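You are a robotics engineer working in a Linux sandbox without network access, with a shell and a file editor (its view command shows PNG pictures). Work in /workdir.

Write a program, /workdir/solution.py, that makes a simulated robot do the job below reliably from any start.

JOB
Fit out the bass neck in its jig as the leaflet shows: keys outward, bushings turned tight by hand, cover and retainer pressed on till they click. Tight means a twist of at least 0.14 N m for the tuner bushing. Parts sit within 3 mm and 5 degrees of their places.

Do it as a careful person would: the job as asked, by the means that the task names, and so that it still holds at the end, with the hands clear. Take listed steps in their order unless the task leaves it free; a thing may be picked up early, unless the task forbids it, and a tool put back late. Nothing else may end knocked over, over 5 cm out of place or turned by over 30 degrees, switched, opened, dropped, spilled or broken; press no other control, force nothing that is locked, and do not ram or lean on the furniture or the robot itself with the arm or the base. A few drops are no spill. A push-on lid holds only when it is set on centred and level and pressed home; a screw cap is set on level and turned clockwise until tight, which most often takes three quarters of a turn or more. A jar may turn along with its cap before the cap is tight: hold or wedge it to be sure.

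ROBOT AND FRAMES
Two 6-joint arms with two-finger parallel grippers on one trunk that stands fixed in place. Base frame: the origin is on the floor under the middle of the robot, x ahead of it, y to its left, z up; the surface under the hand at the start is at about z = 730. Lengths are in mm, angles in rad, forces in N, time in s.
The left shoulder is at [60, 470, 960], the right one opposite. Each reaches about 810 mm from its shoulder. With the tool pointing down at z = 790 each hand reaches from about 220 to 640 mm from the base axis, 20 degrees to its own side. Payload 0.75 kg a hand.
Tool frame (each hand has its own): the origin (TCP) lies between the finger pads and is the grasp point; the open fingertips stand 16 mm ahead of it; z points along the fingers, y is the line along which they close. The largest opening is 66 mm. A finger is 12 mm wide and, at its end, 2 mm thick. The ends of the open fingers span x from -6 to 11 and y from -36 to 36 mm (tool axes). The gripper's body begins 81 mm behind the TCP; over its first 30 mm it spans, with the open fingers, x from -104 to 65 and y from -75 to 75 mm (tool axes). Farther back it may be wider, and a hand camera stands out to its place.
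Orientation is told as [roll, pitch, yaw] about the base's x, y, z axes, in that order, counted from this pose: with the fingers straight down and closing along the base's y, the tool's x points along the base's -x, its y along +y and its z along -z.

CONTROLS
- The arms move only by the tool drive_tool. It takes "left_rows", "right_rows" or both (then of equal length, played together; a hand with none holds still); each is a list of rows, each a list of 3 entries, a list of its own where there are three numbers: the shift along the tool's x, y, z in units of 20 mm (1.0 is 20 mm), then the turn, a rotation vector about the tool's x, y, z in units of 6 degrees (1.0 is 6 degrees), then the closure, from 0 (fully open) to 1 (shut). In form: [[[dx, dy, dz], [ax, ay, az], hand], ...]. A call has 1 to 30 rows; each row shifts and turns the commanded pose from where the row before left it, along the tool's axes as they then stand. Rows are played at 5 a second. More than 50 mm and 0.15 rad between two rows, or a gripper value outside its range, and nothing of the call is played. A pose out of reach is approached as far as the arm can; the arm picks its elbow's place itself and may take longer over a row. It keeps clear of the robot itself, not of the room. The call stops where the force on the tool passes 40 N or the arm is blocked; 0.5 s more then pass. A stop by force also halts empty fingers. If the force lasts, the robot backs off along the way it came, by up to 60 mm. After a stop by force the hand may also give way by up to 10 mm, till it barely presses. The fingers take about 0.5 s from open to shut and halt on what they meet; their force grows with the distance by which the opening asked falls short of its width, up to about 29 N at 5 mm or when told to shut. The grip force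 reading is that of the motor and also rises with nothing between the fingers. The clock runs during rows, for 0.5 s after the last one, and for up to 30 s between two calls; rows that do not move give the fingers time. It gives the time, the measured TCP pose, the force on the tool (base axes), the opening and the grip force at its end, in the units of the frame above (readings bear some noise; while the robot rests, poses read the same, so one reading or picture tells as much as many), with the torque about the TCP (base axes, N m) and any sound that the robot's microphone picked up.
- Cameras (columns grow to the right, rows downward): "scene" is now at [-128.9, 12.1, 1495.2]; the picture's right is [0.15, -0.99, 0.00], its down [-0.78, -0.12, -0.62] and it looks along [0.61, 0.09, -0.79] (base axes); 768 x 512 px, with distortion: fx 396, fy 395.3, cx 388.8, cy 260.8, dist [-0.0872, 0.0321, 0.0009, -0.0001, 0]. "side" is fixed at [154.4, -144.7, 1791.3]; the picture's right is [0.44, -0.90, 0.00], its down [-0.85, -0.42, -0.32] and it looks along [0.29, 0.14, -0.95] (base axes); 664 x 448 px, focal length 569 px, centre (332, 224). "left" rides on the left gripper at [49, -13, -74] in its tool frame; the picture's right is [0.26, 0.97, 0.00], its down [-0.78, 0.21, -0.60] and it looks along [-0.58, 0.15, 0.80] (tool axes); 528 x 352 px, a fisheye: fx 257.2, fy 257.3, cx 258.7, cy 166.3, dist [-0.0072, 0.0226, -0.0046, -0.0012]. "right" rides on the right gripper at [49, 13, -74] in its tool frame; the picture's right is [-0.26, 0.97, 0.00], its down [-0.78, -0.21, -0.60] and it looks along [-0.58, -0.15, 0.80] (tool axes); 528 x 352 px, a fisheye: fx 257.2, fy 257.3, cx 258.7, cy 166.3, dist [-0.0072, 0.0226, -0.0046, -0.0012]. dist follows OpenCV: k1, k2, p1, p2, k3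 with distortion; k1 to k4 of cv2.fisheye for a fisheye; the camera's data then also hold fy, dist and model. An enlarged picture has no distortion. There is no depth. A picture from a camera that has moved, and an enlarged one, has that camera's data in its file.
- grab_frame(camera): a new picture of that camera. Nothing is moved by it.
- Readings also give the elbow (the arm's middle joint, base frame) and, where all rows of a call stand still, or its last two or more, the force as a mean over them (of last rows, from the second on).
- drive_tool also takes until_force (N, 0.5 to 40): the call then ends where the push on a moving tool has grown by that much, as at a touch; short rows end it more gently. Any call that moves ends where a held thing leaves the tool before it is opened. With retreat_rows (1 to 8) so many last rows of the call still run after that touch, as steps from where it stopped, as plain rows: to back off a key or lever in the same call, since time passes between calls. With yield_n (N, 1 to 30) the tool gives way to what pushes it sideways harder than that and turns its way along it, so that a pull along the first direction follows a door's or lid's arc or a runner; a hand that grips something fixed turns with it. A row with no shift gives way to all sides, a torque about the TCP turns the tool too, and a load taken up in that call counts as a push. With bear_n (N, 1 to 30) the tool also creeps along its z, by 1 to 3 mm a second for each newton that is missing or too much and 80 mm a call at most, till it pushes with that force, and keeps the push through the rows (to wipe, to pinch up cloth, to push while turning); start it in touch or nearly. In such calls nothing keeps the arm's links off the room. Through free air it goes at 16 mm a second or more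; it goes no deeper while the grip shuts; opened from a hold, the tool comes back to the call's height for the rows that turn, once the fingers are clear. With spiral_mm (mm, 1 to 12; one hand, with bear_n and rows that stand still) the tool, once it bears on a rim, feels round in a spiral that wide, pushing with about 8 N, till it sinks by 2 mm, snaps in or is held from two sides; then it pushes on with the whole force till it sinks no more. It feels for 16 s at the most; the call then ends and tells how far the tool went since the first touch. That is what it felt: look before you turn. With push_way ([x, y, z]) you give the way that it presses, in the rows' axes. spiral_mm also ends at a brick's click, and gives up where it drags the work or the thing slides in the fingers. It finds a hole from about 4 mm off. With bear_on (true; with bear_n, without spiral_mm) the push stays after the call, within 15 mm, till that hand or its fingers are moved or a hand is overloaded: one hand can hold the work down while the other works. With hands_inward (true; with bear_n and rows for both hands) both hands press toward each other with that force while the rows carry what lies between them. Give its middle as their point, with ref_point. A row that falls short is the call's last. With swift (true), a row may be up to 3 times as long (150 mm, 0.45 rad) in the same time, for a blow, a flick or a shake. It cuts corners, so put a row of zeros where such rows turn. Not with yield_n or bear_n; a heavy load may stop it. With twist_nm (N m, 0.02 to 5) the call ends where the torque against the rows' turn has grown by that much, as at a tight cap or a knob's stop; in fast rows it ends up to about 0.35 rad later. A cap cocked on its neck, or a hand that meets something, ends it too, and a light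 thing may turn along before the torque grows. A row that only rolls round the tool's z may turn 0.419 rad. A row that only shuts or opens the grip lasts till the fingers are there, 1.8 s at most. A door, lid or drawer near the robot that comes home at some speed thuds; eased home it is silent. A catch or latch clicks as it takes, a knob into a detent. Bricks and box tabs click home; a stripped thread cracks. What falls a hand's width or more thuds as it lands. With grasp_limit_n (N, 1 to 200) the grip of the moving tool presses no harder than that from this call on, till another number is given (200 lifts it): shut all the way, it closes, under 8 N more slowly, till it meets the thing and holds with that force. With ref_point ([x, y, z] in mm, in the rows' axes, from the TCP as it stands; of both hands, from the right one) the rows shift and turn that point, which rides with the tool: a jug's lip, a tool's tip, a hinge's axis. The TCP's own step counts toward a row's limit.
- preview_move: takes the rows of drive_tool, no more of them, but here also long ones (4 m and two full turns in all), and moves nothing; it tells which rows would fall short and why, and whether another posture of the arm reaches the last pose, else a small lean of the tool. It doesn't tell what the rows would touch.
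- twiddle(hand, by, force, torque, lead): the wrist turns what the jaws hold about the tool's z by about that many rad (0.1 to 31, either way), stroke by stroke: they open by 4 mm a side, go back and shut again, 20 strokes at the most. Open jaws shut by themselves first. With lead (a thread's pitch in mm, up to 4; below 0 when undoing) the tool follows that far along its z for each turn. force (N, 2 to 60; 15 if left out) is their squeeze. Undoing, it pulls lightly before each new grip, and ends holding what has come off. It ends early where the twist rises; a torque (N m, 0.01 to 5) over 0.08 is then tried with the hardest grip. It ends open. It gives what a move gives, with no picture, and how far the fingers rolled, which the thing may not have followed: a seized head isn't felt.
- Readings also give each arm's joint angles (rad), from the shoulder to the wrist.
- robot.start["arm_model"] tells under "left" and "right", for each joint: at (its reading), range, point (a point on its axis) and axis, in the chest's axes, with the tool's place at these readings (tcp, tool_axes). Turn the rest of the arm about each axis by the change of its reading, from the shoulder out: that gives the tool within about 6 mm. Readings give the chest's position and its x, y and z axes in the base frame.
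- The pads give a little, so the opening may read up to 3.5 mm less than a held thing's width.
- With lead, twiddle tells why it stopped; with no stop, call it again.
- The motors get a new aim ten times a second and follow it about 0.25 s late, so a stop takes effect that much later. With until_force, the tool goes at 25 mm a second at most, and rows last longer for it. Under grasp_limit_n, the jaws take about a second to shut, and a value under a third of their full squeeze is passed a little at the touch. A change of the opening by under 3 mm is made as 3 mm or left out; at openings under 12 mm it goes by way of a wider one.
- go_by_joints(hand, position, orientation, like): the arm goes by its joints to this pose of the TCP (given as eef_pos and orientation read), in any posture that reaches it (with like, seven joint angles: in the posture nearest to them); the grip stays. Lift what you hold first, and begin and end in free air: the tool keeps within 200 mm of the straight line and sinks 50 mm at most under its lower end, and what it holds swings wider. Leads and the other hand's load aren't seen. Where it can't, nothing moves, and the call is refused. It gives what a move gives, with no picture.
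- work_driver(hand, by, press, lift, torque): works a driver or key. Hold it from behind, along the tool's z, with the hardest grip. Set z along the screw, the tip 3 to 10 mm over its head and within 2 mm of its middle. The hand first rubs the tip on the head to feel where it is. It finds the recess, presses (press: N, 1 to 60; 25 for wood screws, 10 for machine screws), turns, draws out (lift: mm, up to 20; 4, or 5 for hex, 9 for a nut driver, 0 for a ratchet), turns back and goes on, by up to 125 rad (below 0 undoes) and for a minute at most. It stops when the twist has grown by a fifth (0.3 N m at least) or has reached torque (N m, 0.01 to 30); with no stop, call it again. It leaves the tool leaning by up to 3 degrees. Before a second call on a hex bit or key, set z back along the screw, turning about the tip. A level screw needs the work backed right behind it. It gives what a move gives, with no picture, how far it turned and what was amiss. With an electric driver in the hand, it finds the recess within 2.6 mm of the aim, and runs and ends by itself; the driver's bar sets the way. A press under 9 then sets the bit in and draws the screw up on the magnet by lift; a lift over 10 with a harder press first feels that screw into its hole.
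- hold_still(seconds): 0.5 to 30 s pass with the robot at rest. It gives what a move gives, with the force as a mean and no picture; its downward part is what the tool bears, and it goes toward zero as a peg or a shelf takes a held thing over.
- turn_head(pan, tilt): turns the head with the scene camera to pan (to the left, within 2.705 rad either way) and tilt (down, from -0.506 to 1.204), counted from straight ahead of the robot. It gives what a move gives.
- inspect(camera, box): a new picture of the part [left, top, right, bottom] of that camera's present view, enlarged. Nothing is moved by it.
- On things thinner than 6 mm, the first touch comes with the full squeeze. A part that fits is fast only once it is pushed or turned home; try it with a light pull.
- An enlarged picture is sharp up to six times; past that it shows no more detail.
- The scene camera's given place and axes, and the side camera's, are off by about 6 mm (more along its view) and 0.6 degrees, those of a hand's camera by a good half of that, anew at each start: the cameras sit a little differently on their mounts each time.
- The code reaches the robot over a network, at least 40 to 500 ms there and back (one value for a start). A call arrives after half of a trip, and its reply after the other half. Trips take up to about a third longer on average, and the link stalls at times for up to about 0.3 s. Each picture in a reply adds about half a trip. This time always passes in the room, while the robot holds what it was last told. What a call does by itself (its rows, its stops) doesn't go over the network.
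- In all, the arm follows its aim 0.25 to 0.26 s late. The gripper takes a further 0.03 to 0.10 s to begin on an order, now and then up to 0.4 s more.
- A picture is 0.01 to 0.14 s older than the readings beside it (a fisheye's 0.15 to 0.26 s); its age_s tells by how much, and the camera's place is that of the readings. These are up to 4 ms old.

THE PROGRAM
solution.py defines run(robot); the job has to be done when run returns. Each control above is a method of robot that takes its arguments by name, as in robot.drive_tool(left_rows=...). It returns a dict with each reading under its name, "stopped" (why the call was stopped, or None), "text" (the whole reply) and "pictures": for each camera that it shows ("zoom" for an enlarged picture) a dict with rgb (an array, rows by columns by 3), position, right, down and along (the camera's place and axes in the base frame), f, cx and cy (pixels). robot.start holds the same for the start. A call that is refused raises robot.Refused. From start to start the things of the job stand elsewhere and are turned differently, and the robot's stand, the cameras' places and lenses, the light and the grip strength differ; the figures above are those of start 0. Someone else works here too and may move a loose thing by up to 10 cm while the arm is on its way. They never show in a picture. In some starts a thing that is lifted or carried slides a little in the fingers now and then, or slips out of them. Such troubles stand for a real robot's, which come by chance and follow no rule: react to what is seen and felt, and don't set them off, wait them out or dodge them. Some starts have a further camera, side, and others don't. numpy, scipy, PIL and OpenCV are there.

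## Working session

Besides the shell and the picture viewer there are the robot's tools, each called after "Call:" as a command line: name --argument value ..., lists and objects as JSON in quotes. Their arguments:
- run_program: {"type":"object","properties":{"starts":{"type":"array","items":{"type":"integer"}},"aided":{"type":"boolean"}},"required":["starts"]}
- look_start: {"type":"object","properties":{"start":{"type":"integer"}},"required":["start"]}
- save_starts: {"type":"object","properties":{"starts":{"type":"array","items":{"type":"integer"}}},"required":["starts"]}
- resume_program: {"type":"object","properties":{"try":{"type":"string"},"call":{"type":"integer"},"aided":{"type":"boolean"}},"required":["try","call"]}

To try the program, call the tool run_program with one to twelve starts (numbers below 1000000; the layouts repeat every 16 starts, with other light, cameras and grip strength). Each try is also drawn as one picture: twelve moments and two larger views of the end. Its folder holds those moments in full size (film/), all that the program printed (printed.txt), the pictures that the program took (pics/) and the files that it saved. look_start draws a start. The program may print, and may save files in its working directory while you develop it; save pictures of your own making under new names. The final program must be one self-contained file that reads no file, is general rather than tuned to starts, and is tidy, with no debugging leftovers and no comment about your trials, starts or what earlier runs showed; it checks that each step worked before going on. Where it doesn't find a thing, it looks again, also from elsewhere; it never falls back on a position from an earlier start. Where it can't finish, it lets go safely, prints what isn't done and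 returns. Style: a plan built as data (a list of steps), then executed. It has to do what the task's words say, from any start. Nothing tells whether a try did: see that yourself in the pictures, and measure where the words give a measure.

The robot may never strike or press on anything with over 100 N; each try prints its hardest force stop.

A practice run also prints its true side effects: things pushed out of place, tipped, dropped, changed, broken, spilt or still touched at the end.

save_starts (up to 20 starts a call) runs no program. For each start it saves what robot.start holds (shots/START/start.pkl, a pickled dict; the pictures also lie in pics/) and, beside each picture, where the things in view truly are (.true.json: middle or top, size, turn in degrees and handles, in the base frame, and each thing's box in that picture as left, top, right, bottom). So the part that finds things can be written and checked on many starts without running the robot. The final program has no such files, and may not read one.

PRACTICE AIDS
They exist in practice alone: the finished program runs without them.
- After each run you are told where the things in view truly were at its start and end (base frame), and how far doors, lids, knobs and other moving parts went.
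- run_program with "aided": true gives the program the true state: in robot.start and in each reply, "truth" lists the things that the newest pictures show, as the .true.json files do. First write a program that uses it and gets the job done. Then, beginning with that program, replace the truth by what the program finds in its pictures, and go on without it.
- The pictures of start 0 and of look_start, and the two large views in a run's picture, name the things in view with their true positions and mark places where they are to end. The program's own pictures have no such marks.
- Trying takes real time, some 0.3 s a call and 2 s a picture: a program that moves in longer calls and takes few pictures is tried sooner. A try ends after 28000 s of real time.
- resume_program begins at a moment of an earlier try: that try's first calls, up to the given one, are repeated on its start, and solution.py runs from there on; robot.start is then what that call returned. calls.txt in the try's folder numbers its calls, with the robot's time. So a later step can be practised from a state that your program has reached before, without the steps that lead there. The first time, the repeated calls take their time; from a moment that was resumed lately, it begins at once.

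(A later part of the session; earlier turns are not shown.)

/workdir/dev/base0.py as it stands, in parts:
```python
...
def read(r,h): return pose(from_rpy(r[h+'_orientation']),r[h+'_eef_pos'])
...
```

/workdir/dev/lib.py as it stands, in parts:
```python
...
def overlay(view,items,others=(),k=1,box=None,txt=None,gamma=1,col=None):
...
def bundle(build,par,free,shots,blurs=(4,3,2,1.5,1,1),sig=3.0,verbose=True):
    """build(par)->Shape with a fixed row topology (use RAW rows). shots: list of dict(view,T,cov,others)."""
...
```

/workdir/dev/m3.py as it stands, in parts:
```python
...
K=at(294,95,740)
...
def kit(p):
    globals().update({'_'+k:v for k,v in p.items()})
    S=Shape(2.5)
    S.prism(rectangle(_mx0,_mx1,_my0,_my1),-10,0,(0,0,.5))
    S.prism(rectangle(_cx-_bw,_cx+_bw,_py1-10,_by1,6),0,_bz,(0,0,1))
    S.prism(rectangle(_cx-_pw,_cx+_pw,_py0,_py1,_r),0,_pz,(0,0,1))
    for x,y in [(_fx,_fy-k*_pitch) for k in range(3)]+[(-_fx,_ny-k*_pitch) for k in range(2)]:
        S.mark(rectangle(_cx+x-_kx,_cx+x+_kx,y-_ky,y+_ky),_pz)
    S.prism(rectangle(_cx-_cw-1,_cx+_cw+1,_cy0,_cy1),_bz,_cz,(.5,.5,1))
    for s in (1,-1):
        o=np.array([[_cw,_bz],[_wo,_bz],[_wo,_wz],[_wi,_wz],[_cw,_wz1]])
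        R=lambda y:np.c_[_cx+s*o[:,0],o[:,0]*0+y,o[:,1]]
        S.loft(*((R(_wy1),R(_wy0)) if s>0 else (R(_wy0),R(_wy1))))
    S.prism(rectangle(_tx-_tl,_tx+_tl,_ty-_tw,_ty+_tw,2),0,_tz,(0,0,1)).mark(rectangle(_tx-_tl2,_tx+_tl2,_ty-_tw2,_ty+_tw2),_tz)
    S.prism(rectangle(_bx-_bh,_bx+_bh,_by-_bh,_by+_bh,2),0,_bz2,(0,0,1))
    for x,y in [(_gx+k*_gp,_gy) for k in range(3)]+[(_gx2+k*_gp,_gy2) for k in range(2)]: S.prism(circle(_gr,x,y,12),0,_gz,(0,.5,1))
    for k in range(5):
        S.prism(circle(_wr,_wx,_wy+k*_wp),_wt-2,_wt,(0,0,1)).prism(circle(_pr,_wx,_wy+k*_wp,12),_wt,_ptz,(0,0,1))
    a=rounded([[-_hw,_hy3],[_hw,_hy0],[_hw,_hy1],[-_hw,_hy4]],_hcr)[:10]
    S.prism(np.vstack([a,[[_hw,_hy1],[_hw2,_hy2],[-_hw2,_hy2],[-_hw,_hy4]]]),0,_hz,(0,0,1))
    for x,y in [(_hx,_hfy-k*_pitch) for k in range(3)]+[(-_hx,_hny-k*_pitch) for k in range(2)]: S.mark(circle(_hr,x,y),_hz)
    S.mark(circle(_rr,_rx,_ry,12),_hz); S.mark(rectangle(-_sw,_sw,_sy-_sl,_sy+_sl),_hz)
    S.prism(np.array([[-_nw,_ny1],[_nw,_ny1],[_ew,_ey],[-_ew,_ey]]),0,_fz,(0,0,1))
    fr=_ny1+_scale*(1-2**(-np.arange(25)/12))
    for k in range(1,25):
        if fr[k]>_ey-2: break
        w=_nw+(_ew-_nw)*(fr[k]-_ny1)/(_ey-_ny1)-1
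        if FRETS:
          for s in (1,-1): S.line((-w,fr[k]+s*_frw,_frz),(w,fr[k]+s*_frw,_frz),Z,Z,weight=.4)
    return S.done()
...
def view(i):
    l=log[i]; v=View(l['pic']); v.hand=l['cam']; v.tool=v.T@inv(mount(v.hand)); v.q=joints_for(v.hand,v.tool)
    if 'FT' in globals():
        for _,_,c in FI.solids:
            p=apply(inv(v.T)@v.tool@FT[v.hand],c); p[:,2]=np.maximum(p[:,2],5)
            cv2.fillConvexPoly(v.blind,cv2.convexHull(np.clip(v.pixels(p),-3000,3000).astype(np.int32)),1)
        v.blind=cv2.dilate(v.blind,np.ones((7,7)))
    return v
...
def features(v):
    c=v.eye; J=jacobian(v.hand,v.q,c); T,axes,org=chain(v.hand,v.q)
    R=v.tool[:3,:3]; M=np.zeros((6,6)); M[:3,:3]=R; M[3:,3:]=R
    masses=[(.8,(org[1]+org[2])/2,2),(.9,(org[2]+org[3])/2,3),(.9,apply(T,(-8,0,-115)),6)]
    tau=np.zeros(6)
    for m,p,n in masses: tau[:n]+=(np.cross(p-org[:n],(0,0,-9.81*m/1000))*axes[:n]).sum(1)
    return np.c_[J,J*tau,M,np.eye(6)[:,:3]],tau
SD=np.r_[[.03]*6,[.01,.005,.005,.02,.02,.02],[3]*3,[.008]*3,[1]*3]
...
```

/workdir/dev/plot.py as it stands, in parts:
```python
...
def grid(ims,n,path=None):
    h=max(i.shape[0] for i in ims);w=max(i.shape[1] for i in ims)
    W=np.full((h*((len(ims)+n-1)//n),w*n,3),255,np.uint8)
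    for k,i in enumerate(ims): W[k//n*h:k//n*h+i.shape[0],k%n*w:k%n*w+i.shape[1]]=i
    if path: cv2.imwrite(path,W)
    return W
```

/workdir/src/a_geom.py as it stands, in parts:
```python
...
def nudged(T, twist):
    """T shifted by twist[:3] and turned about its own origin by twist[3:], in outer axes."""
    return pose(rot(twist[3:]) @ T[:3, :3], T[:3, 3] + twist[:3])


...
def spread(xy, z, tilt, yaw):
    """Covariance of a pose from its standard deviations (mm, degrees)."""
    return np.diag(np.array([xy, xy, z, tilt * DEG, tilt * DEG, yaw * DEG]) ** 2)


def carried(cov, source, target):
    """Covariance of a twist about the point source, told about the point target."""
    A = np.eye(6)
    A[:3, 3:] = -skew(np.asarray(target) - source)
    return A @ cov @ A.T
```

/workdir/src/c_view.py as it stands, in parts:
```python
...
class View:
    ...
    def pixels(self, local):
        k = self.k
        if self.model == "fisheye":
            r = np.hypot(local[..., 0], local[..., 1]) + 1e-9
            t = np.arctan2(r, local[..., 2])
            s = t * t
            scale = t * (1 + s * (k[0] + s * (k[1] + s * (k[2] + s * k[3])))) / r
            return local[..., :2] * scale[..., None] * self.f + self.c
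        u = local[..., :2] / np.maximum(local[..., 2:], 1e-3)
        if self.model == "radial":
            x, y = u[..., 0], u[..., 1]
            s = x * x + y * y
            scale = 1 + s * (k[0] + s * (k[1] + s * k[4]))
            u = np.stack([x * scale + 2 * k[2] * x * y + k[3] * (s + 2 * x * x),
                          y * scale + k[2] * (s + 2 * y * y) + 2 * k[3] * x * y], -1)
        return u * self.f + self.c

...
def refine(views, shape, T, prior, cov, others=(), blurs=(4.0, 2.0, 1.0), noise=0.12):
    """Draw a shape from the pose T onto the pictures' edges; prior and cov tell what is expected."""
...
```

View /tmp/a.png

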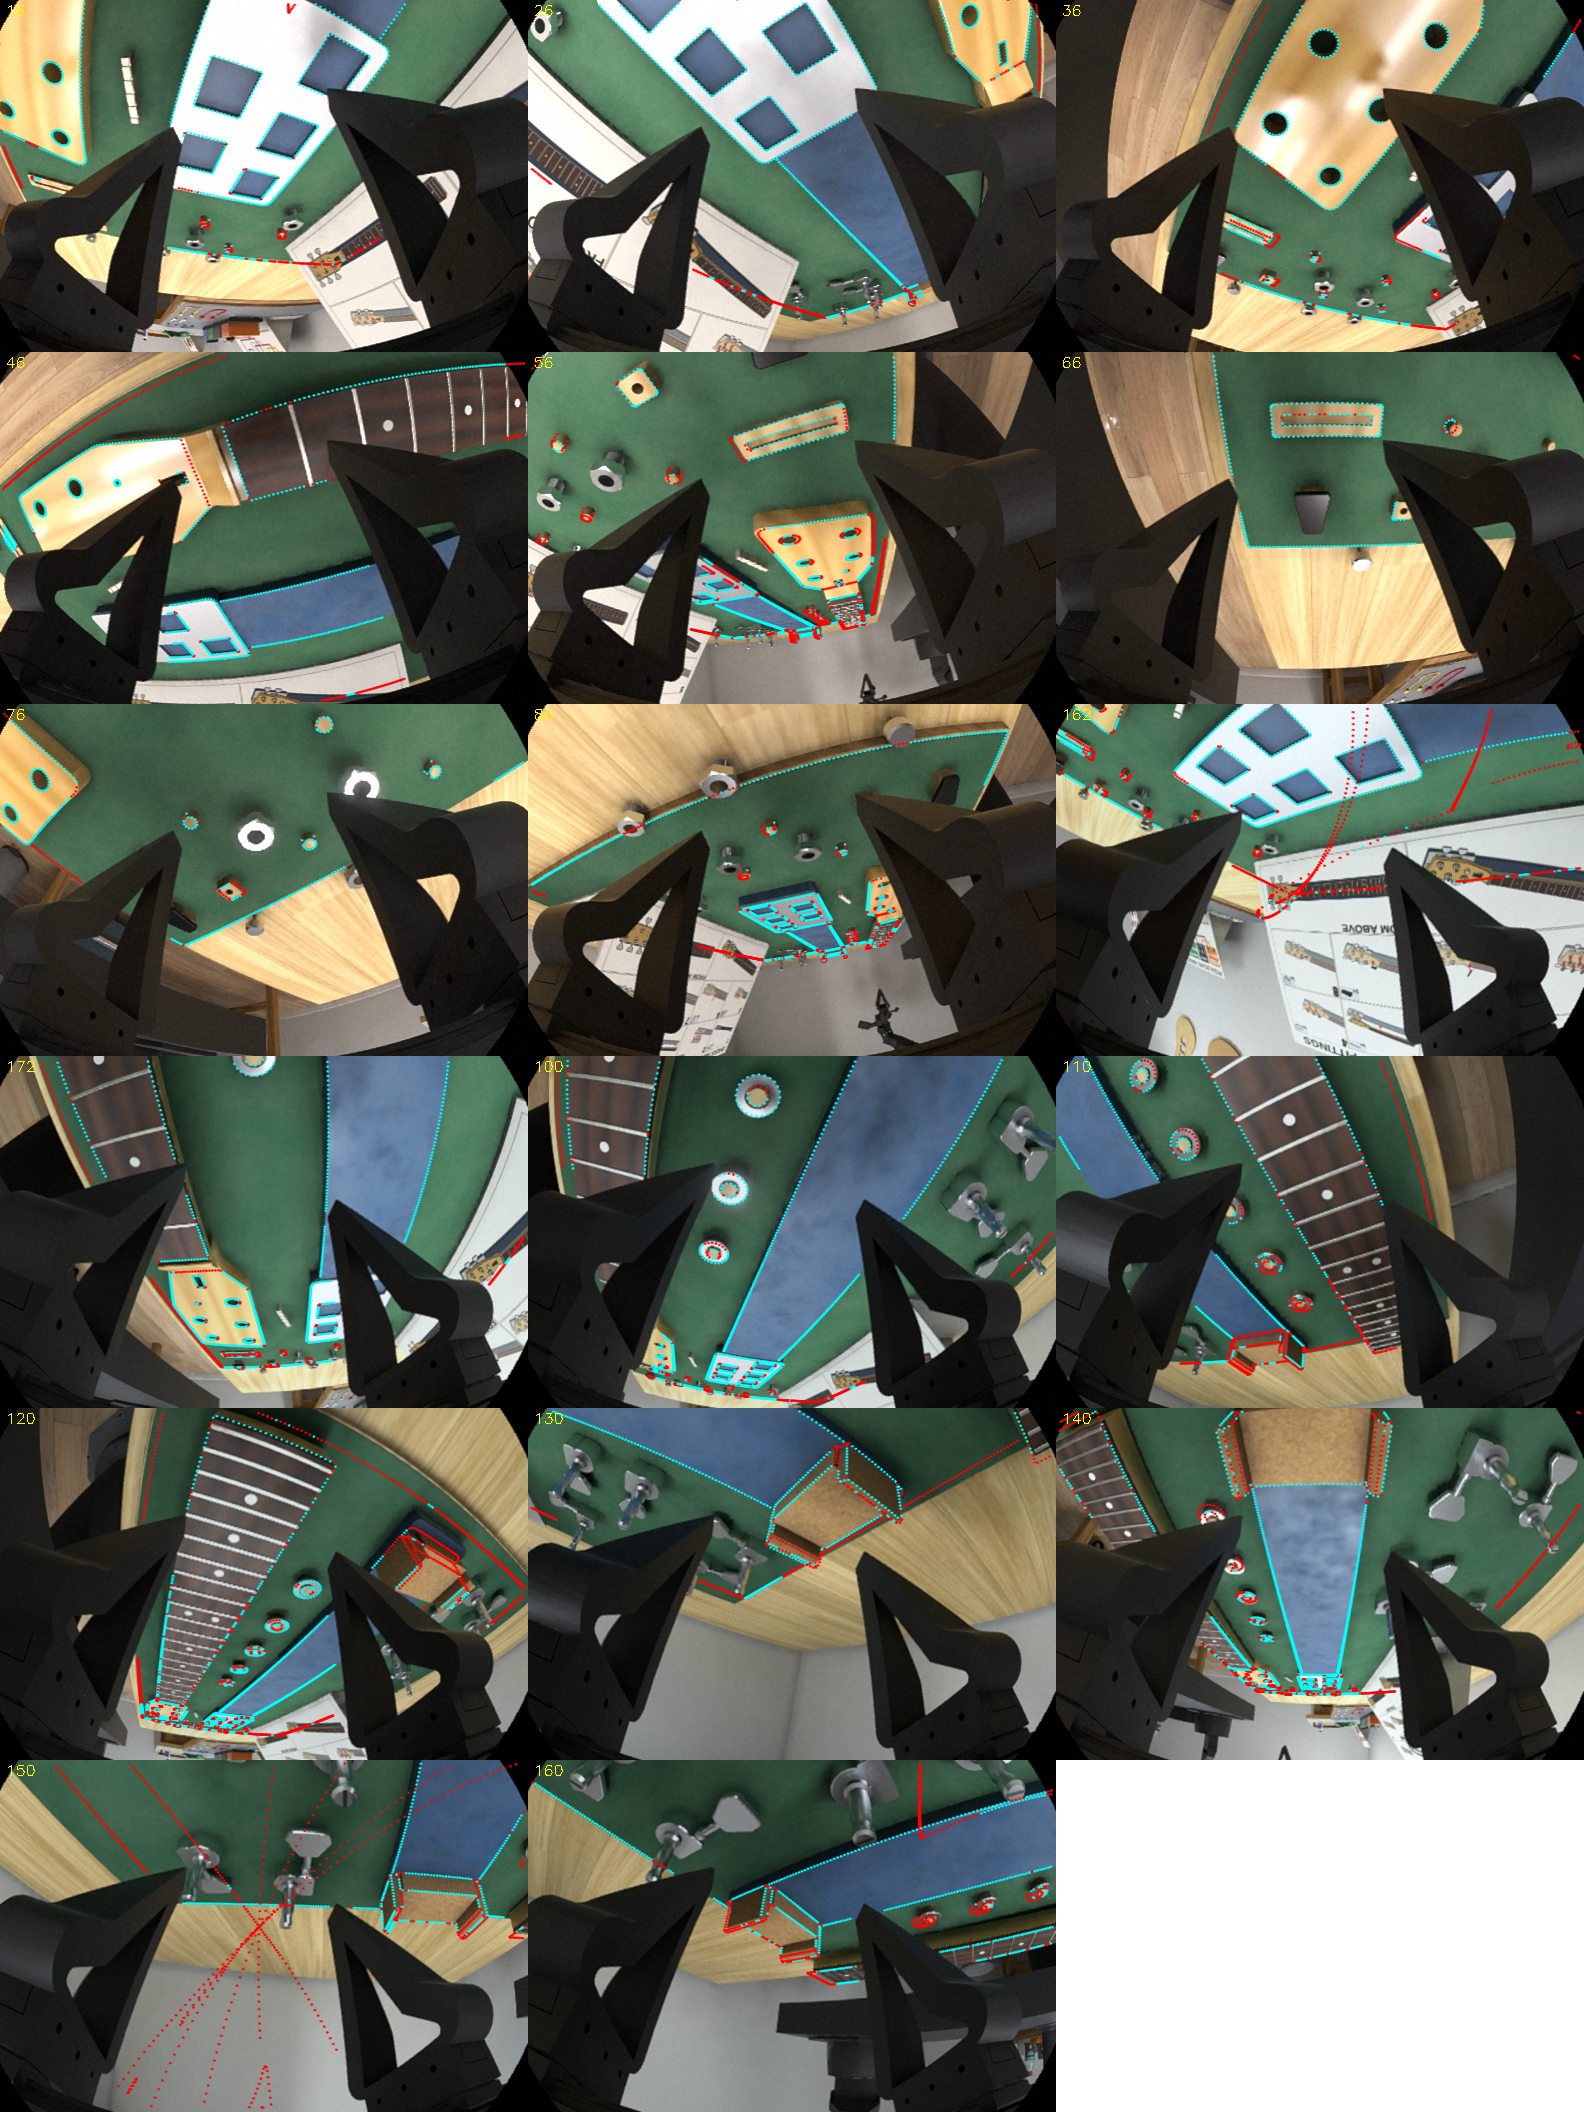

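```bash
cd /workdir && python - <<'E'
s=open('src/c_view.py').read()
s=s.replace("t = np.arctan2(r, local[..., 2])","t = np.minimum(np.arctan2(r, local[..., 2]), 1.5)")
open('src/c_view.py','w').write(s)
E
cat > dev/m4.py <<'E'
src=open('/workdir/dev/m3.py').read().split("if __name__")[0]; exec(src)
out,FT=pickle.load(open('/tmp/m3.pkl','rb'))
if os.path.exists('/tmp/P.pkl'): P0,out=pickle.load(open('/tmp/P.pkl','rb')); P.update(P0)
exec(sys.argv[1] if len(sys.argv)>1 else '')
V={i:view(i) for i in range(16,178)}
def armfit(W):
    pri={}
    for h in SIDE:
        ids=[i for i in out if V[i].hand==h]; H=np.diag(1/SD**2); b=np.zeros(len(SD)); D=[]
        for i in ids:
            v=V[i]; F,_=features(v); e=gap(v.T,K@inv(out[i])@v.T); Wi=np.linalg.inv(W[i]+spread(.5,.5,.2,.2)); H+=F.T@Wi@F; b+=F.T@Wi@e; D.append((i,F,e))
        x=np.linalg.solve(H,b); R=np.array([e-F@x for i,F,e in D]); print(h,x[:12]*57.3,x[12:],'rms',R.std(0)*[1,1,1,57,57,57])
        for i,F,e in D: pri[i]=V[i].T@inv(nudged(V[i].T,F@x))@K
    return pri
S=kit(P)
def covs(S): return {i:carried(refine([V[i]],S,out[i],out[i],spread(30,30,10,10),blurs=(1.5,)).cov,out[i][:3,3],V[i].eye) for i in out}
fixed=('wx','wy','wp','wt','scale','frz','frw','dr','ny0','ry1','rz','sz')
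for rnd in range(2):
    pri=armfit(covs(S))
    shots=[dict(views=[V[i],V[i+1]],T=pri[i] if rnd==0 else out[i],prior=pri[i],cov=carried(spread(1,1,.4,.4),V[i].eye,pri[i][:3,3])) for i in out]
    P,S=bundle(kit,P,[k for k in P if k not in fixed],shots,blurs=(7,5,3,2) if rnd==0 else (4,2,1.2),sig=4)
    for i,s in zip(out,shots): out[i]=s['T']
pickle.dump((P,out),open('/tmp/P.pkl','wb'))
armfit(covs(S))
grid([overlay(V[i],[(S,out[i])],txt=str(i)) for i in (16,46,56,76,86,110,120,130,140,150,136,160)],3,'/tmp/a.png')
E
rm -f /tmp/P.pkl; time python dev/m4.py "P['mx0']=-56"
```

```text
left [ 0.31 -0.74  0.62  1.51 -2.14  0.49  0.    0.01  0.2   0.93 -0.23 -0.13] [ 5.03 -1.44 -7.1  -0.    0.   -0.    0.48 -0.23 -3.54] rms [2.85 2.76 2.63 0.62 0.98 0.58]
right [-0.56  0.43 -0.64  3.04  0.57  1.81  0.   -0.05  0.16  0.33 -0.35  0.  ] [-2.91  3.15 -6.3   0.    0.    0.    2.96 -2.84 -1.33] rms [2.41 1.89 1.66 0.41 0.65 0.41]
cx=145.80±0.04 bw=37.54±0.02 pw=45.83±0.02 by1=320.06±0.08 py0=-329.70±0.13 py1=-176.85±0.11 bz=11.84±0.03 pz=16.16±0.04 fx=23.00±0.01 fy=-202.42±0.11 ny=-235.47±0.11 pitch=51.98±0.02 ky=15.80±0.01 kx=13.32±0.01 r=7.08±0.13 hz=15.19±0.04 hw=41.66±0.02 hy0=-330.08±0.15 hy3=-309.94±0.15 hy1=-178.34±0.16 hy4=-203.92±0.27 hy2=-144.38±0.11 hw2=22.49±0.04 hr=7.33±0.01 hx=23.04±0.02 hfy=-199.70±0.11 hny=-237.70±0.12 rx=-13.03±0.08 ry=-199.58±0.14 rr=2.29±0.06 sy=-161.46±0.11 sl=9.38±0.04 sw=3.83±0.02 hcr=6.15±0.22 ny1=-118.91±0.11 nw=22.49±0.02 ew=30.93±0.02 ey=329.69±0.08 fz=26.49±0.03 mx0=-64.35±0.04 mx1=443.16±0.36 my0=-487.30±0.17 my1=338.80±0.08 cy0=269.44±0.07 cy1=314.01±0.07 cz=26.67±0.05 cw=30.88±0.03 wy0=272.13±0.08 wy1=311.31±0.08 wo=37.99±0.03 wz=40.07±0.05 wz1=36.31±0.05 wi=36.07±0.19 tx=-8.05±0.05 ty=-391.29±0.14 tl=28.47±0.03 tw=8.97±0.01 tz=4.22±0.06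 tl2=23.44±0.04 tw2=2.89±0.01 bx=41.92±0.07 by=-447.34±0.15 bh=6.95±0.02 bz2=9.13±0.07 gx=64.00±0.07 gy=-391.43±0.14 gp=87.81±0.07 gx2=107.92±0.08 gy2=-447.32±0.16 gr=4.05±0.02 gz=7.58±0.06 wr=10.72±0.01 pr=5.13±0.01 ptz=11.21±0.03
left [ 0.02 -0.25  0.61  1.22 -2.14  0.4   0.    0.03 -0.03  0.3  -0.39 -0.05] [ 5.9  -2.51 -5.08 -0.    0.   -0.   -3.28  0.75  2.23] rms [0.74 1.46 1.53 0.43 0.36 0.23]
right [-0.92 -0.03 -0.15  2.96  0.36  1.69  0.   -0.01  0.03  0.08  0.22  0.04] [-2.23  2.7  -5.63  0.    0.    0.   -0.66 -1.25 -0.47] rms [0.5  0.54 0.62 0.14 0.21 0.13]
cx=145.85±0.03 bw=37.62±0.01 pw=45.81±0.02 by1=320.54±0.06 py0=-329.80±0.10 py1=-177.15±0.09 bz=12.10±0.02 pz=16.46±0.03 fx=22.99±0.01 fy=-202.38±0.09 ny=-235.47±0.09 pitch=52.02±0.02 ky=15.82±0.01 kx=13.32±0.01 r=6.77±0.11 hz=15.48±0.03 hw=41.69±0.01 hy0=-330.33±0.12 hy3=-309.76±0.11 hy1=-178.24±0.12 hy4=-203.75±0.20 hy2=-144.40±0.08 hw2=22.45±0.03 hr=7.33±0.01 hx=23.04±0.01 hfy=-199.70±0.09 hny=-237.72±0.09 rx=-13.06±0.06 ry=-199.61±0.10 rr=2.30±0.04 sy=-161.46±0.09 sl=9.35±0.03 sw=3.83±0.02 hcr=6.13±0.16 ny1=-118.99±0.08 nw=22.48±0.01 ew=30.75±0.02 ey=330.12±0.05 fz=26.77±0.02 mx0=-64.65±0.03 mx1=454.55±0.25 my0=-487.82±0.13 my1=343.21±0.06 cy0=269.99±0.05 cy1=314.64±0.05 cz=26.89±0.03 cw=31.19±0.02 wy0=272.87±0.05 wy1=312.00±0.06 wo=38.10±0.02 wz=40.26±0.03 wz1=36.23±0.04 wi=34.55±0.02 tx=-8.27±0.03 ty=-391.53±0.11 tl=28.49±0.02 tw=8.97±0.01 tz=4.64±0.04 tl2=23.52±0.03 tw2=2.96±0.01 bx=41.77±0.05 by=-447.63±0.12 bh=6.95±0.02 bz2=9.41±0.05 gx=63.87±0.05 gy=-391.64±0.11 gp=87.92±0.05 gx2=107.80±0.06 gy2=-447.59±0.12 gr=4.10±0.01 gz=7.87±0.04 wr=10.76±0.01 pr=5.06±0.01 ptz=11.25±0.02
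left [-0.12 -0.48  0.43  1.11 -1.99  0.37  0.    0.03  0.01  0.37 -0.29 -0.05] [ 6.23 -2.7  -4.16 -0.01  0.   -0.   -4.4   0.29  1.55] rms [0.62 1.43 1.04 0.28 0.2  0.18]
right [-0.95 -0.1  -0.02  2.93  0.33  1.68  0.    0.   -0.02  0.15  0.37  0.01] [-2.24  2.69 -5.42  0.    0.    0.   -1.14 -1.3   0.26] rms [0.27 0.41 0.5  0.13 0.13 0.09]
real	1m3.470s
user	1m6.467s
sys	0m0.856s
```

View /tmp/a.png

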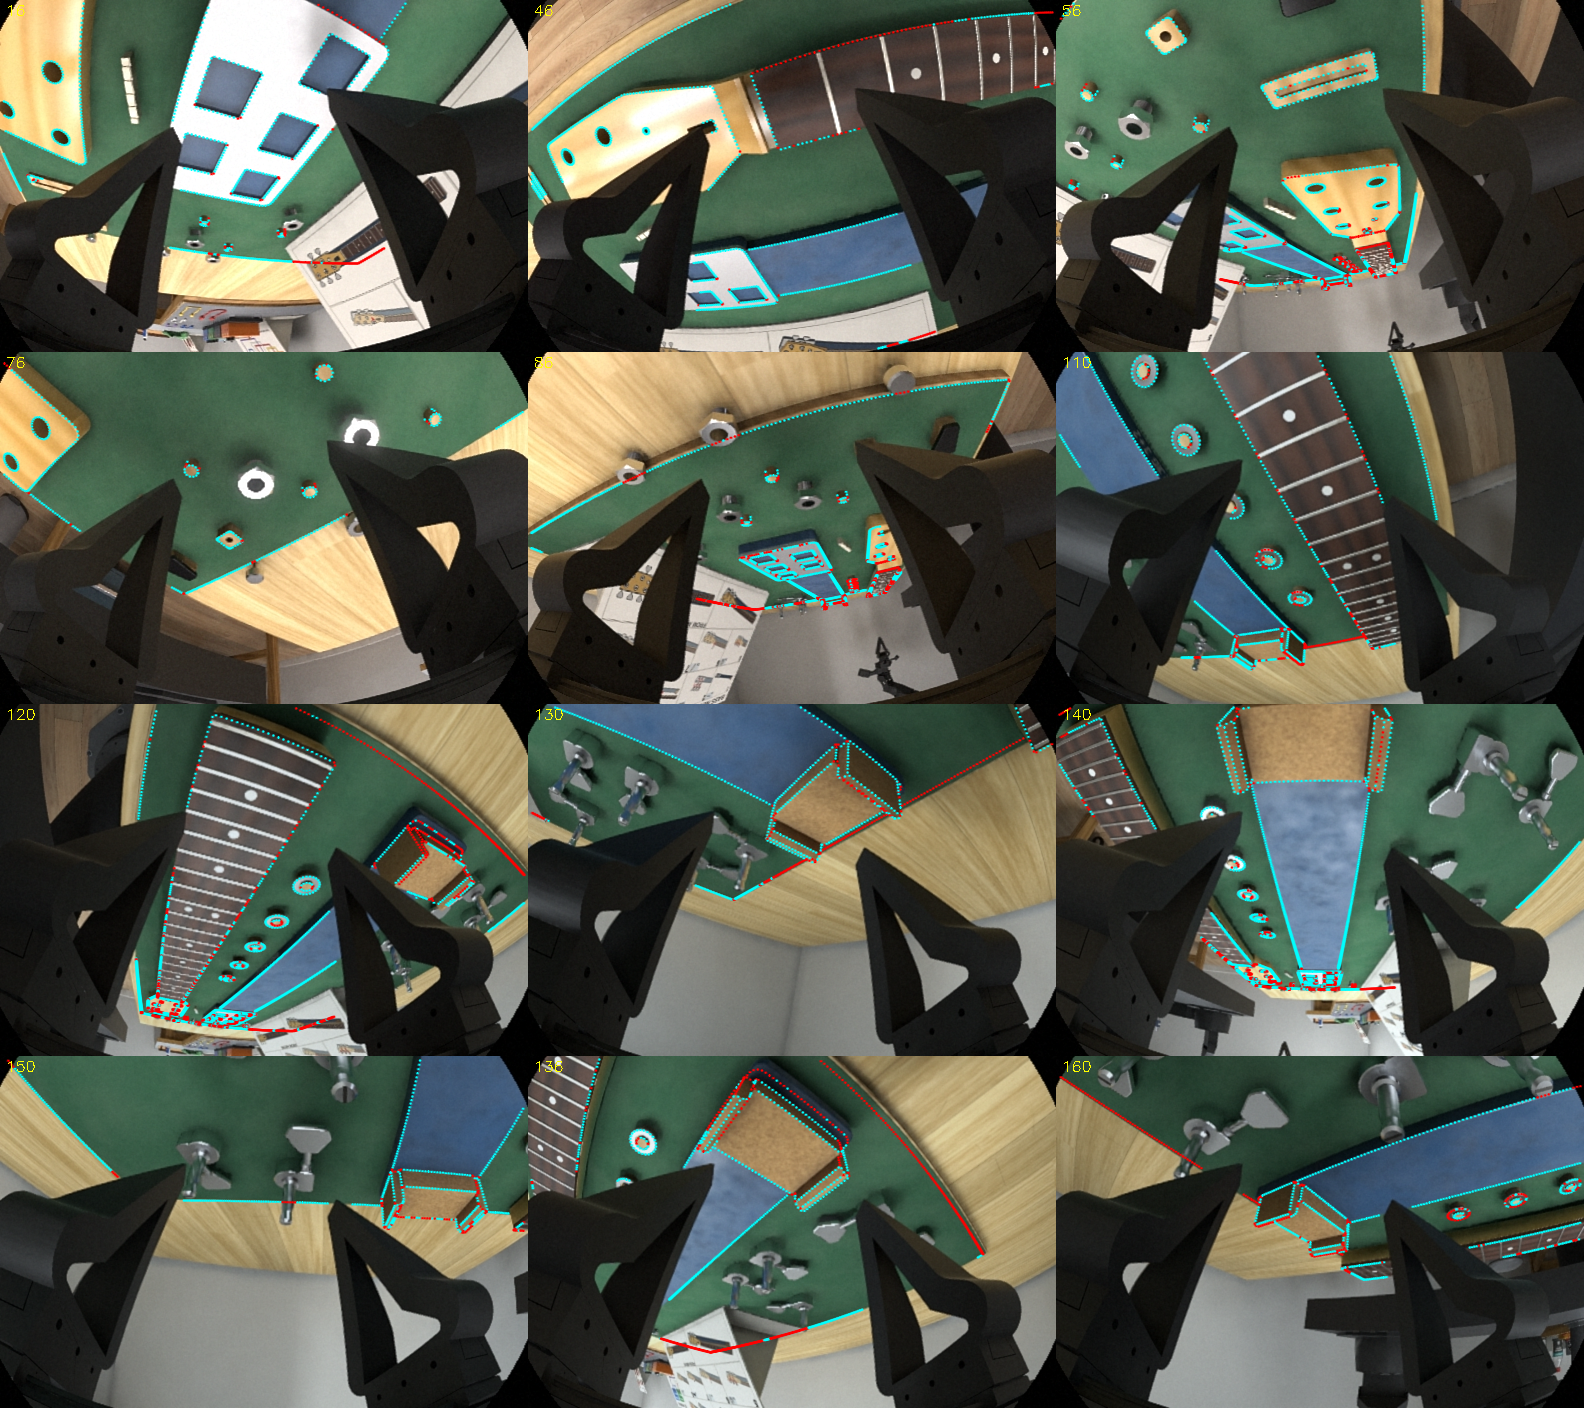

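```bash
cd /workdir && sed -i "s/^fixed=.*/fixed=globals().get('fixed',('wx','wy','wp','wt','scale','frz','frw','dr','ny0','ry1','rz','sz'))/" dev/m4.py && python dev/m4.py "P.update(my1=349,by1=324,cy0=272,cy1=317,wy0=274.5,wy1=314.5,fz=26,frz=26.3);FRETS=True;fixed=('wx','wy','wp','dr','ny0','ry1','rz','sz')" | tail -3 && python dev/m4.py "FRETS=True;fixed=('wx','wy','wp','dr','ny0','ry1','rz','sz')" | tail -3
```

```text
cx=145.82±0.03 bw=37.61±0.01 pw=45.82±0.02 by1=325.15±0.05 py0=-325.07±0.09 py1=-172.38±0.07 bz=12.78±0.04 pz=17.05±0.04 fx=23.00±0.01 fy=-197.66±0.07 ny=-230.77±0.07 pitch=52.03±0.02 ky=15.83±0.01 kx=13.33±0.01 r=6.84±0.11 hz=16.02±0.04 hw=41.73±0.01 hy0=-325.70±0.10 hy3=-305.05±0.10 hy1=-173.43±0.10 hy4=-198.83±0.19 hy2=-139.30±0.05 hw2=22.54±0.03 hr=7.33±0.01 hx=23.06±0.01 hfy=-194.91±0.06 hny=-232.93±0.07 rx=-13.08±0.06 ry=-194.78±0.08 rr=2.30±0.04 sy=-156.39±0.06 sl=9.39±0.03 sw=3.82±0.02 hcr=6.12±0.16 ny1=-113.76±0.05 nw=22.85±0.01 ew=30.78±0.01 ey=329.26±0.04 fz=27.08±0.04 scale=858.65±0.16 frz=27.76±0.04 frw=-0.00±0.01 mx0=-65.30±0.03 mx1=458.64±0.25 my0=-483.19±0.12 my1=349.24±0.05 cy0=270.51±0.05 cy1=315.09±0.05 cz=27.72±0.04 cw=31.14±0.02 wy0=273.41±0.05 wy1=312.47±0.05 wo=38.05±0.02 wz=41.06±0.04 wz1=36.99±0.05 wi=34.48±0.02 tx=-8.06±0.03 ty=-386.98±0.10 tl=28.48±0.02 tw=8.95±0.01 tz=5.18±0.04 tl2=23.50±0.03 tw2=2.95±0.01 bx=41.99±0.05 by=-442.94±0.11 bh=6.94±0.02 bz2=9.76±0.05 gx=64.01±0.05 gy=-386.98±0.10 gp=87.90±0.05 gx2=107.93±0.06 gy2=-442.86±0.11 gr=4.10±0.01 gz=8.29±0.04 wr=10.76±0.01 wt=10.52±0.04 pr=5.08±0.01 ptz=11.82±0.04
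left [-0.38 -0.03 -0.42  1.01 -1.7   0.24  0.   -0.01  0.15 -0.19 -0.14 -0.01] [ 6.45 -2.63 -7.34 -0.    0.    0.   -6.52 -0.29 -0.96] rms [0.78 1.31 1.11 0.18 0.27 0.14]
right [-1.03 -0.1  -0.2   2.98  0.45  1.57  0.    0.01 -0.03  0.02  0.18 -0.02] [-2.36  2.85 -6.35 -0.    0.    0.   -1.85  2.93 -0.5 ] rms [0.47 1.2  0.61 0.21 0.16 0.15]
cx=145.69±0.03 bw=37.60±0.01 pw=45.77±0.02 by1=324.90±0.05 py0=-326.19±0.11 py1=-173.81±0.10 bz=12.55±0.04 pz=16.90±0.04 fx=22.97±0.01 fy=-199.02±0.10 ny=-232.08±0.10 pitch=51.93±0.02 ky=15.80±0.01 kx=13.31±0.01 r=6.85±0.11 hz=15.97±0.04 hw=41.64±0.02 hy0=-326.77±0.12 hy3=-306.23±0.12 hy1=-174.96±0.12 hy4=-200.47±0.20 hy2=-141.15±0.09 hw2=22.38±0.03 hr=7.32±0.01 hx=23.01±0.01 hfy=-196.35±0.10 hny=-234.31±0.10 rx=-13.03±0.06 ry=-196.26±0.11 rr=2.30±0.04 sy=-158.15±0.10 sl=9.35±0.03 sw=3.80±0.02 hcr=6.01±0.16 ny1=-115.80±0.09 nw=22.65±0.01 ew=30.59±0.02 ey=327.71±0.05 fz=27.05±0.04 scale=855.72±4.00 frz=27.14±4.00 frw=-0.00±4.00 mx0=-64.83±0.03 mx1=457.85±0.26 my0=-483.81±0.14 my1=348.25±0.06 cy0=270.29±0.05 cy1=314.86±0.05 cz=27.38±0.04 cw=31.15±0.02 wy0=273.19±0.05 wy1=312.25±0.05 wo=38.05±0.02 wz=40.74±0.04 wz1=36.67±0.04 wi=34.49±0.02 tx=-7.85±0.03 ty=-387.85±0.12 tl=28.38±0.02 tw=8.92±0.01 tz=5.10±0.04 tl2=23.41±0.03 tw2=2.94±0.01 bx=42.04±0.05 by=-443.63±0.13 bh=6.92±0.02 bz2=9.73±0.05 gx=63.97±0.05 gy=-387.84±0.12 gp=87.70±0.05 gx2=107.80±0.06 gy2=-443.58±0.13 gr=4.09±0.01 gz=8.23±0.04 wr=10.77±0.01 wt=10.19±0.04 pr=5.07±0.01 ptz=11.50±0.04
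left [-0.32 -0.34 -0.3   1.01 -1.72  0.29  0.   -0.    0.17 -0.03 -0.27 -0.02] [ 6.37 -2.63 -6.35 -0.    0.01 -0.   -6.03 -0.22 -1.63] rms [0.67 0.91 0.89 0.14 0.22 0.11]
right [-0.96 -0.08 -0.33  2.95  0.36  1.64  0.   -0.01  0.1   0.2   0.04 -0.01] [-2.43  2.71 -5.76 -0.    0.    0.   -1.05  2.14 -0.49] rms [0.36 0.83 0.52 0.17 0.16 0.12]
```

View /tmp/a.png

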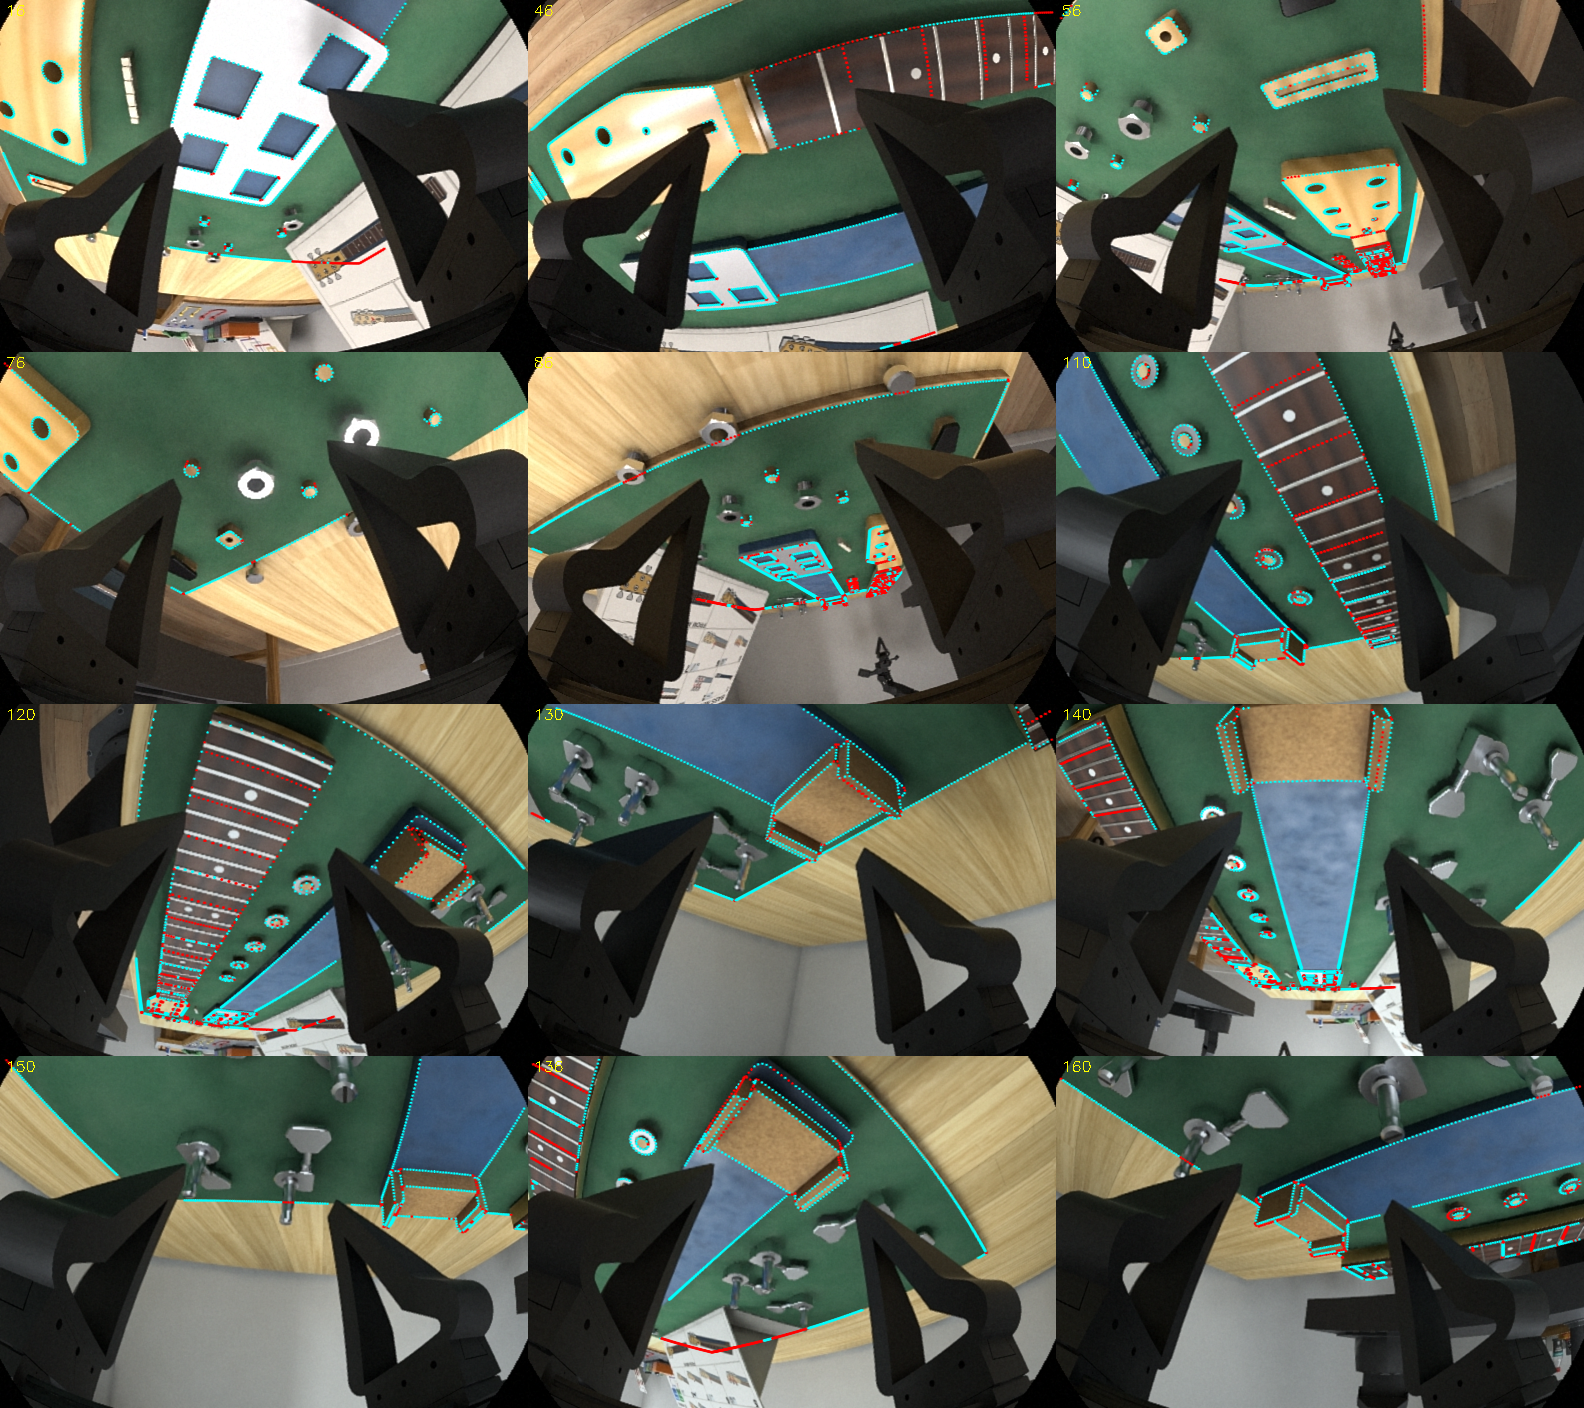

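```bash
cd /workdir && sed -i "s/^exec(sys.argv\[1\] if len(sys.argv)>1 else '')/exec(sys.argv[1] if len(sys.argv)>1 else ''); USEF=FRETS/; s/^S=kit(P)/FRETS=USEF;S=kit(P)/" dev/m4.py && sed -i 's/if FRETS:/if 1:/' dev/m3.py && python dev/m4.py "
for k in 'py0 py1 fy ny hy0 hy3 hy1 hy4 hy2 hfy hny ry sy ny1 my0 ty by gy gy2'.split(): P[k]-=3.2
P.update(scale=650,frw=1.1,ey=329.5,frz=27);fixed=('wx','wy','wp','dr','ny0','ry1','rz','sz','frw')" | tail -3 && python dev/m4.py "fixed=('wx','wy','wp','dr','ny0','ry1','rz','sz')" | tail -3
```

```text
cx=145.87±0.03 bw=37.67±0.01 pw=45.84±0.02 by1=325.28±0.05 py0=-328.48±0.10 py1=-175.83±0.09 bz=12.71±0.04 pz=17.01±0.04 fx=23.01±0.01 fy=-201.14±0.09 ny=-234.27±0.09 pitch=52.01±0.02 ky=15.82±0.01 kx=13.33±0.01 r=7.02±0.11 hz=16.08±0.04 hw=41.71±0.02 hy0=-329.21±0.12 hy3=-308.77±0.11 hy1=-177.09±0.11 hy4=-202.74±0.20 hy2=-143.26±0.08 hw2=22.43±0.03 hr=7.33±0.01 hx=23.05±0.01 hfy=-198.58±0.09 hny=-236.65±0.09 rx=-13.07±0.06 ry=-198.51±0.10 rr=2.30±0.04 sy=-160.31±0.09 sl=9.36±0.03 sw=3.80±0.02 hcr=6.00±0.16 ny1=-120.43±0.08 nw=22.61±0.01 ew=30.51±0.02 ey=326.63±0.05 fz=27.37±0.04 scale=650.00±4.00 frz=27.00±4.00 mx0=-64.94±0.03 mx1=458.59±0.26 my0=-485.60±0.13 my1=348.89±0.06 cy0=270.54±0.05 cy1=315.20±0.05 cz=27.61±0.04 cw=31.21±0.02 wy0=273.44±0.05 wy1=312.57±0.05 wo=38.13±0.02 wz=41.00±0.04 wz1=36.92±0.04 wi=34.56±0.02 tx=-7.82±0.04 ty=-390.72±0.11 tl=28.45±0.02 tw=8.94±0.01 tz=5.31±0.05 tl2=23.36±0.04 tw2=3.00±0.01 bx=42.87±0.05 by=-445.88±0.12 bh=6.84±0.02 bz2=9.66±0.05 gx=64.30±0.05 gy=-390.25±0.11 gp=87.63±0.05 gx2=108.16±0.06 gy2=-445.75±0.12 gr=4.09±0.01 gz=8.24±0.04 wr=10.78±0.01 wt=10.44±0.04 pr=5.06±0.01 ptz=11.77±0.04
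left [-0.27 -0.43 -0.08  0.97 -1.73  0.37  0.    0.01  0.1   0.03 -0.3  -0.06] [ 6.3  -2.73 -5.54 -0.01  0.01 -0.   -5.85 -0.01 -0.7 ] rms [0.65 0.83 1.02 0.15 0.21 0.12]
right [-1.39  1.09 -1.72  2.85  0.16  1.29  0.   -0.13  0.5  -0.08 -0.06 -0.01] [-2.15  2.33 -6.89 -0.    0.    0.   -4.04  2.56  0.74] rms [0.89 2.03 0.95 0.48 0.3  0.21]
cx=145.83±0.03 bw=37.64±0.01 pw=45.83±0.02 by1=325.00±0.05 py0=-328.72±0.10 py1=-176.05±0.09 bz=12.76±0.03 pz=17.04±0.04 fx=23.00±0.01 fy=-201.38±0.09 ny=-234.50±0.09 pitch=52.01±0.02 ky=15.82±0.01 kx=13.33±0.01 r=7.03±0.11 hz=16.12±0.04 hw=41.69±0.02 hy0=-329.40±0.12 hy3=-308.90±0.11 hy1=-177.27±0.11 hy4=-202.86±0.20 hy2=-143.47±0.08 hw2=22.41±0.03 hr=7.33±0.01 hx=23.04±0.01 hfy=-198.77±0.09 hny=-236.83±0.09 rx=-13.06±0.06 ry=-198.69±0.10 rr=2.30±0.04 sy=-160.51±0.09 sl=9.36±0.03 sw=3.80±0.02 hcr=6.05±0.16 ny1=-120.64±0.08 nw=22.57±0.01 ew=30.52±0.02 ey=326.34±0.05 fz=27.36±0.04 scale=650.00±4.00 frz=27.00±4.00 frw=1.10±4.00 mx0=-64.89±0.03 mx1=458.42±0.26 my0=-486.23±0.13 my1=348.53±0.06 cy0=270.30±0.05 cy1=314.92±0.05 cz=27.62±0.04 cw=31.19±0.02 wy0=273.21±0.05 wy1=312.29±0.05 wo=38.11±0.02 wz=40.99±0.04 wz1=36.93±0.04 wi=34.54±0.02 tx=-7.83±0.04 ty=-390.74±0.11 tl=28.38±0.02 tw=8.95±0.01 tz=5.46±0.05 tl2=23.30±0.04 tw2=2.99±0.01 bx=42.38±0.05 by=-446.25±0.12 bh=6.89±0.02 bz2=9.80±0.05 gx=64.12±0.05 gy=-390.45±0.11 gp=87.72±0.05 gx2=107.97±0.06 gy2=-446.12±0.12 gr=4.09±0.01 gz=8.32±0.04 wr=10.78±0.01 wt=10.44±0.04 pr=5.06±0.01 ptz=11.77±0.04
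left [-0.24 -0.42 -0.    1.01 -1.82  0.37  0.    0.01  0.08 -0.01 -0.33 -0.04] [ 6.28 -2.66 -5.61 -0.    0.01 -0.   -5.76  0.15 -0.33] rms [0.65 0.62 0.9  0.15 0.21 0.11]
right [-1.34  0.98 -1.65  2.85  0.25  1.34  0.   -0.11  0.45 -0.24 -0.22  0.  ] [-1.86  2.4  -6.82 -0.    0.    0.   -3.91  1.83  0.62] rms [0.86 2.05 0.8  0.49 0.29 0.21]
```

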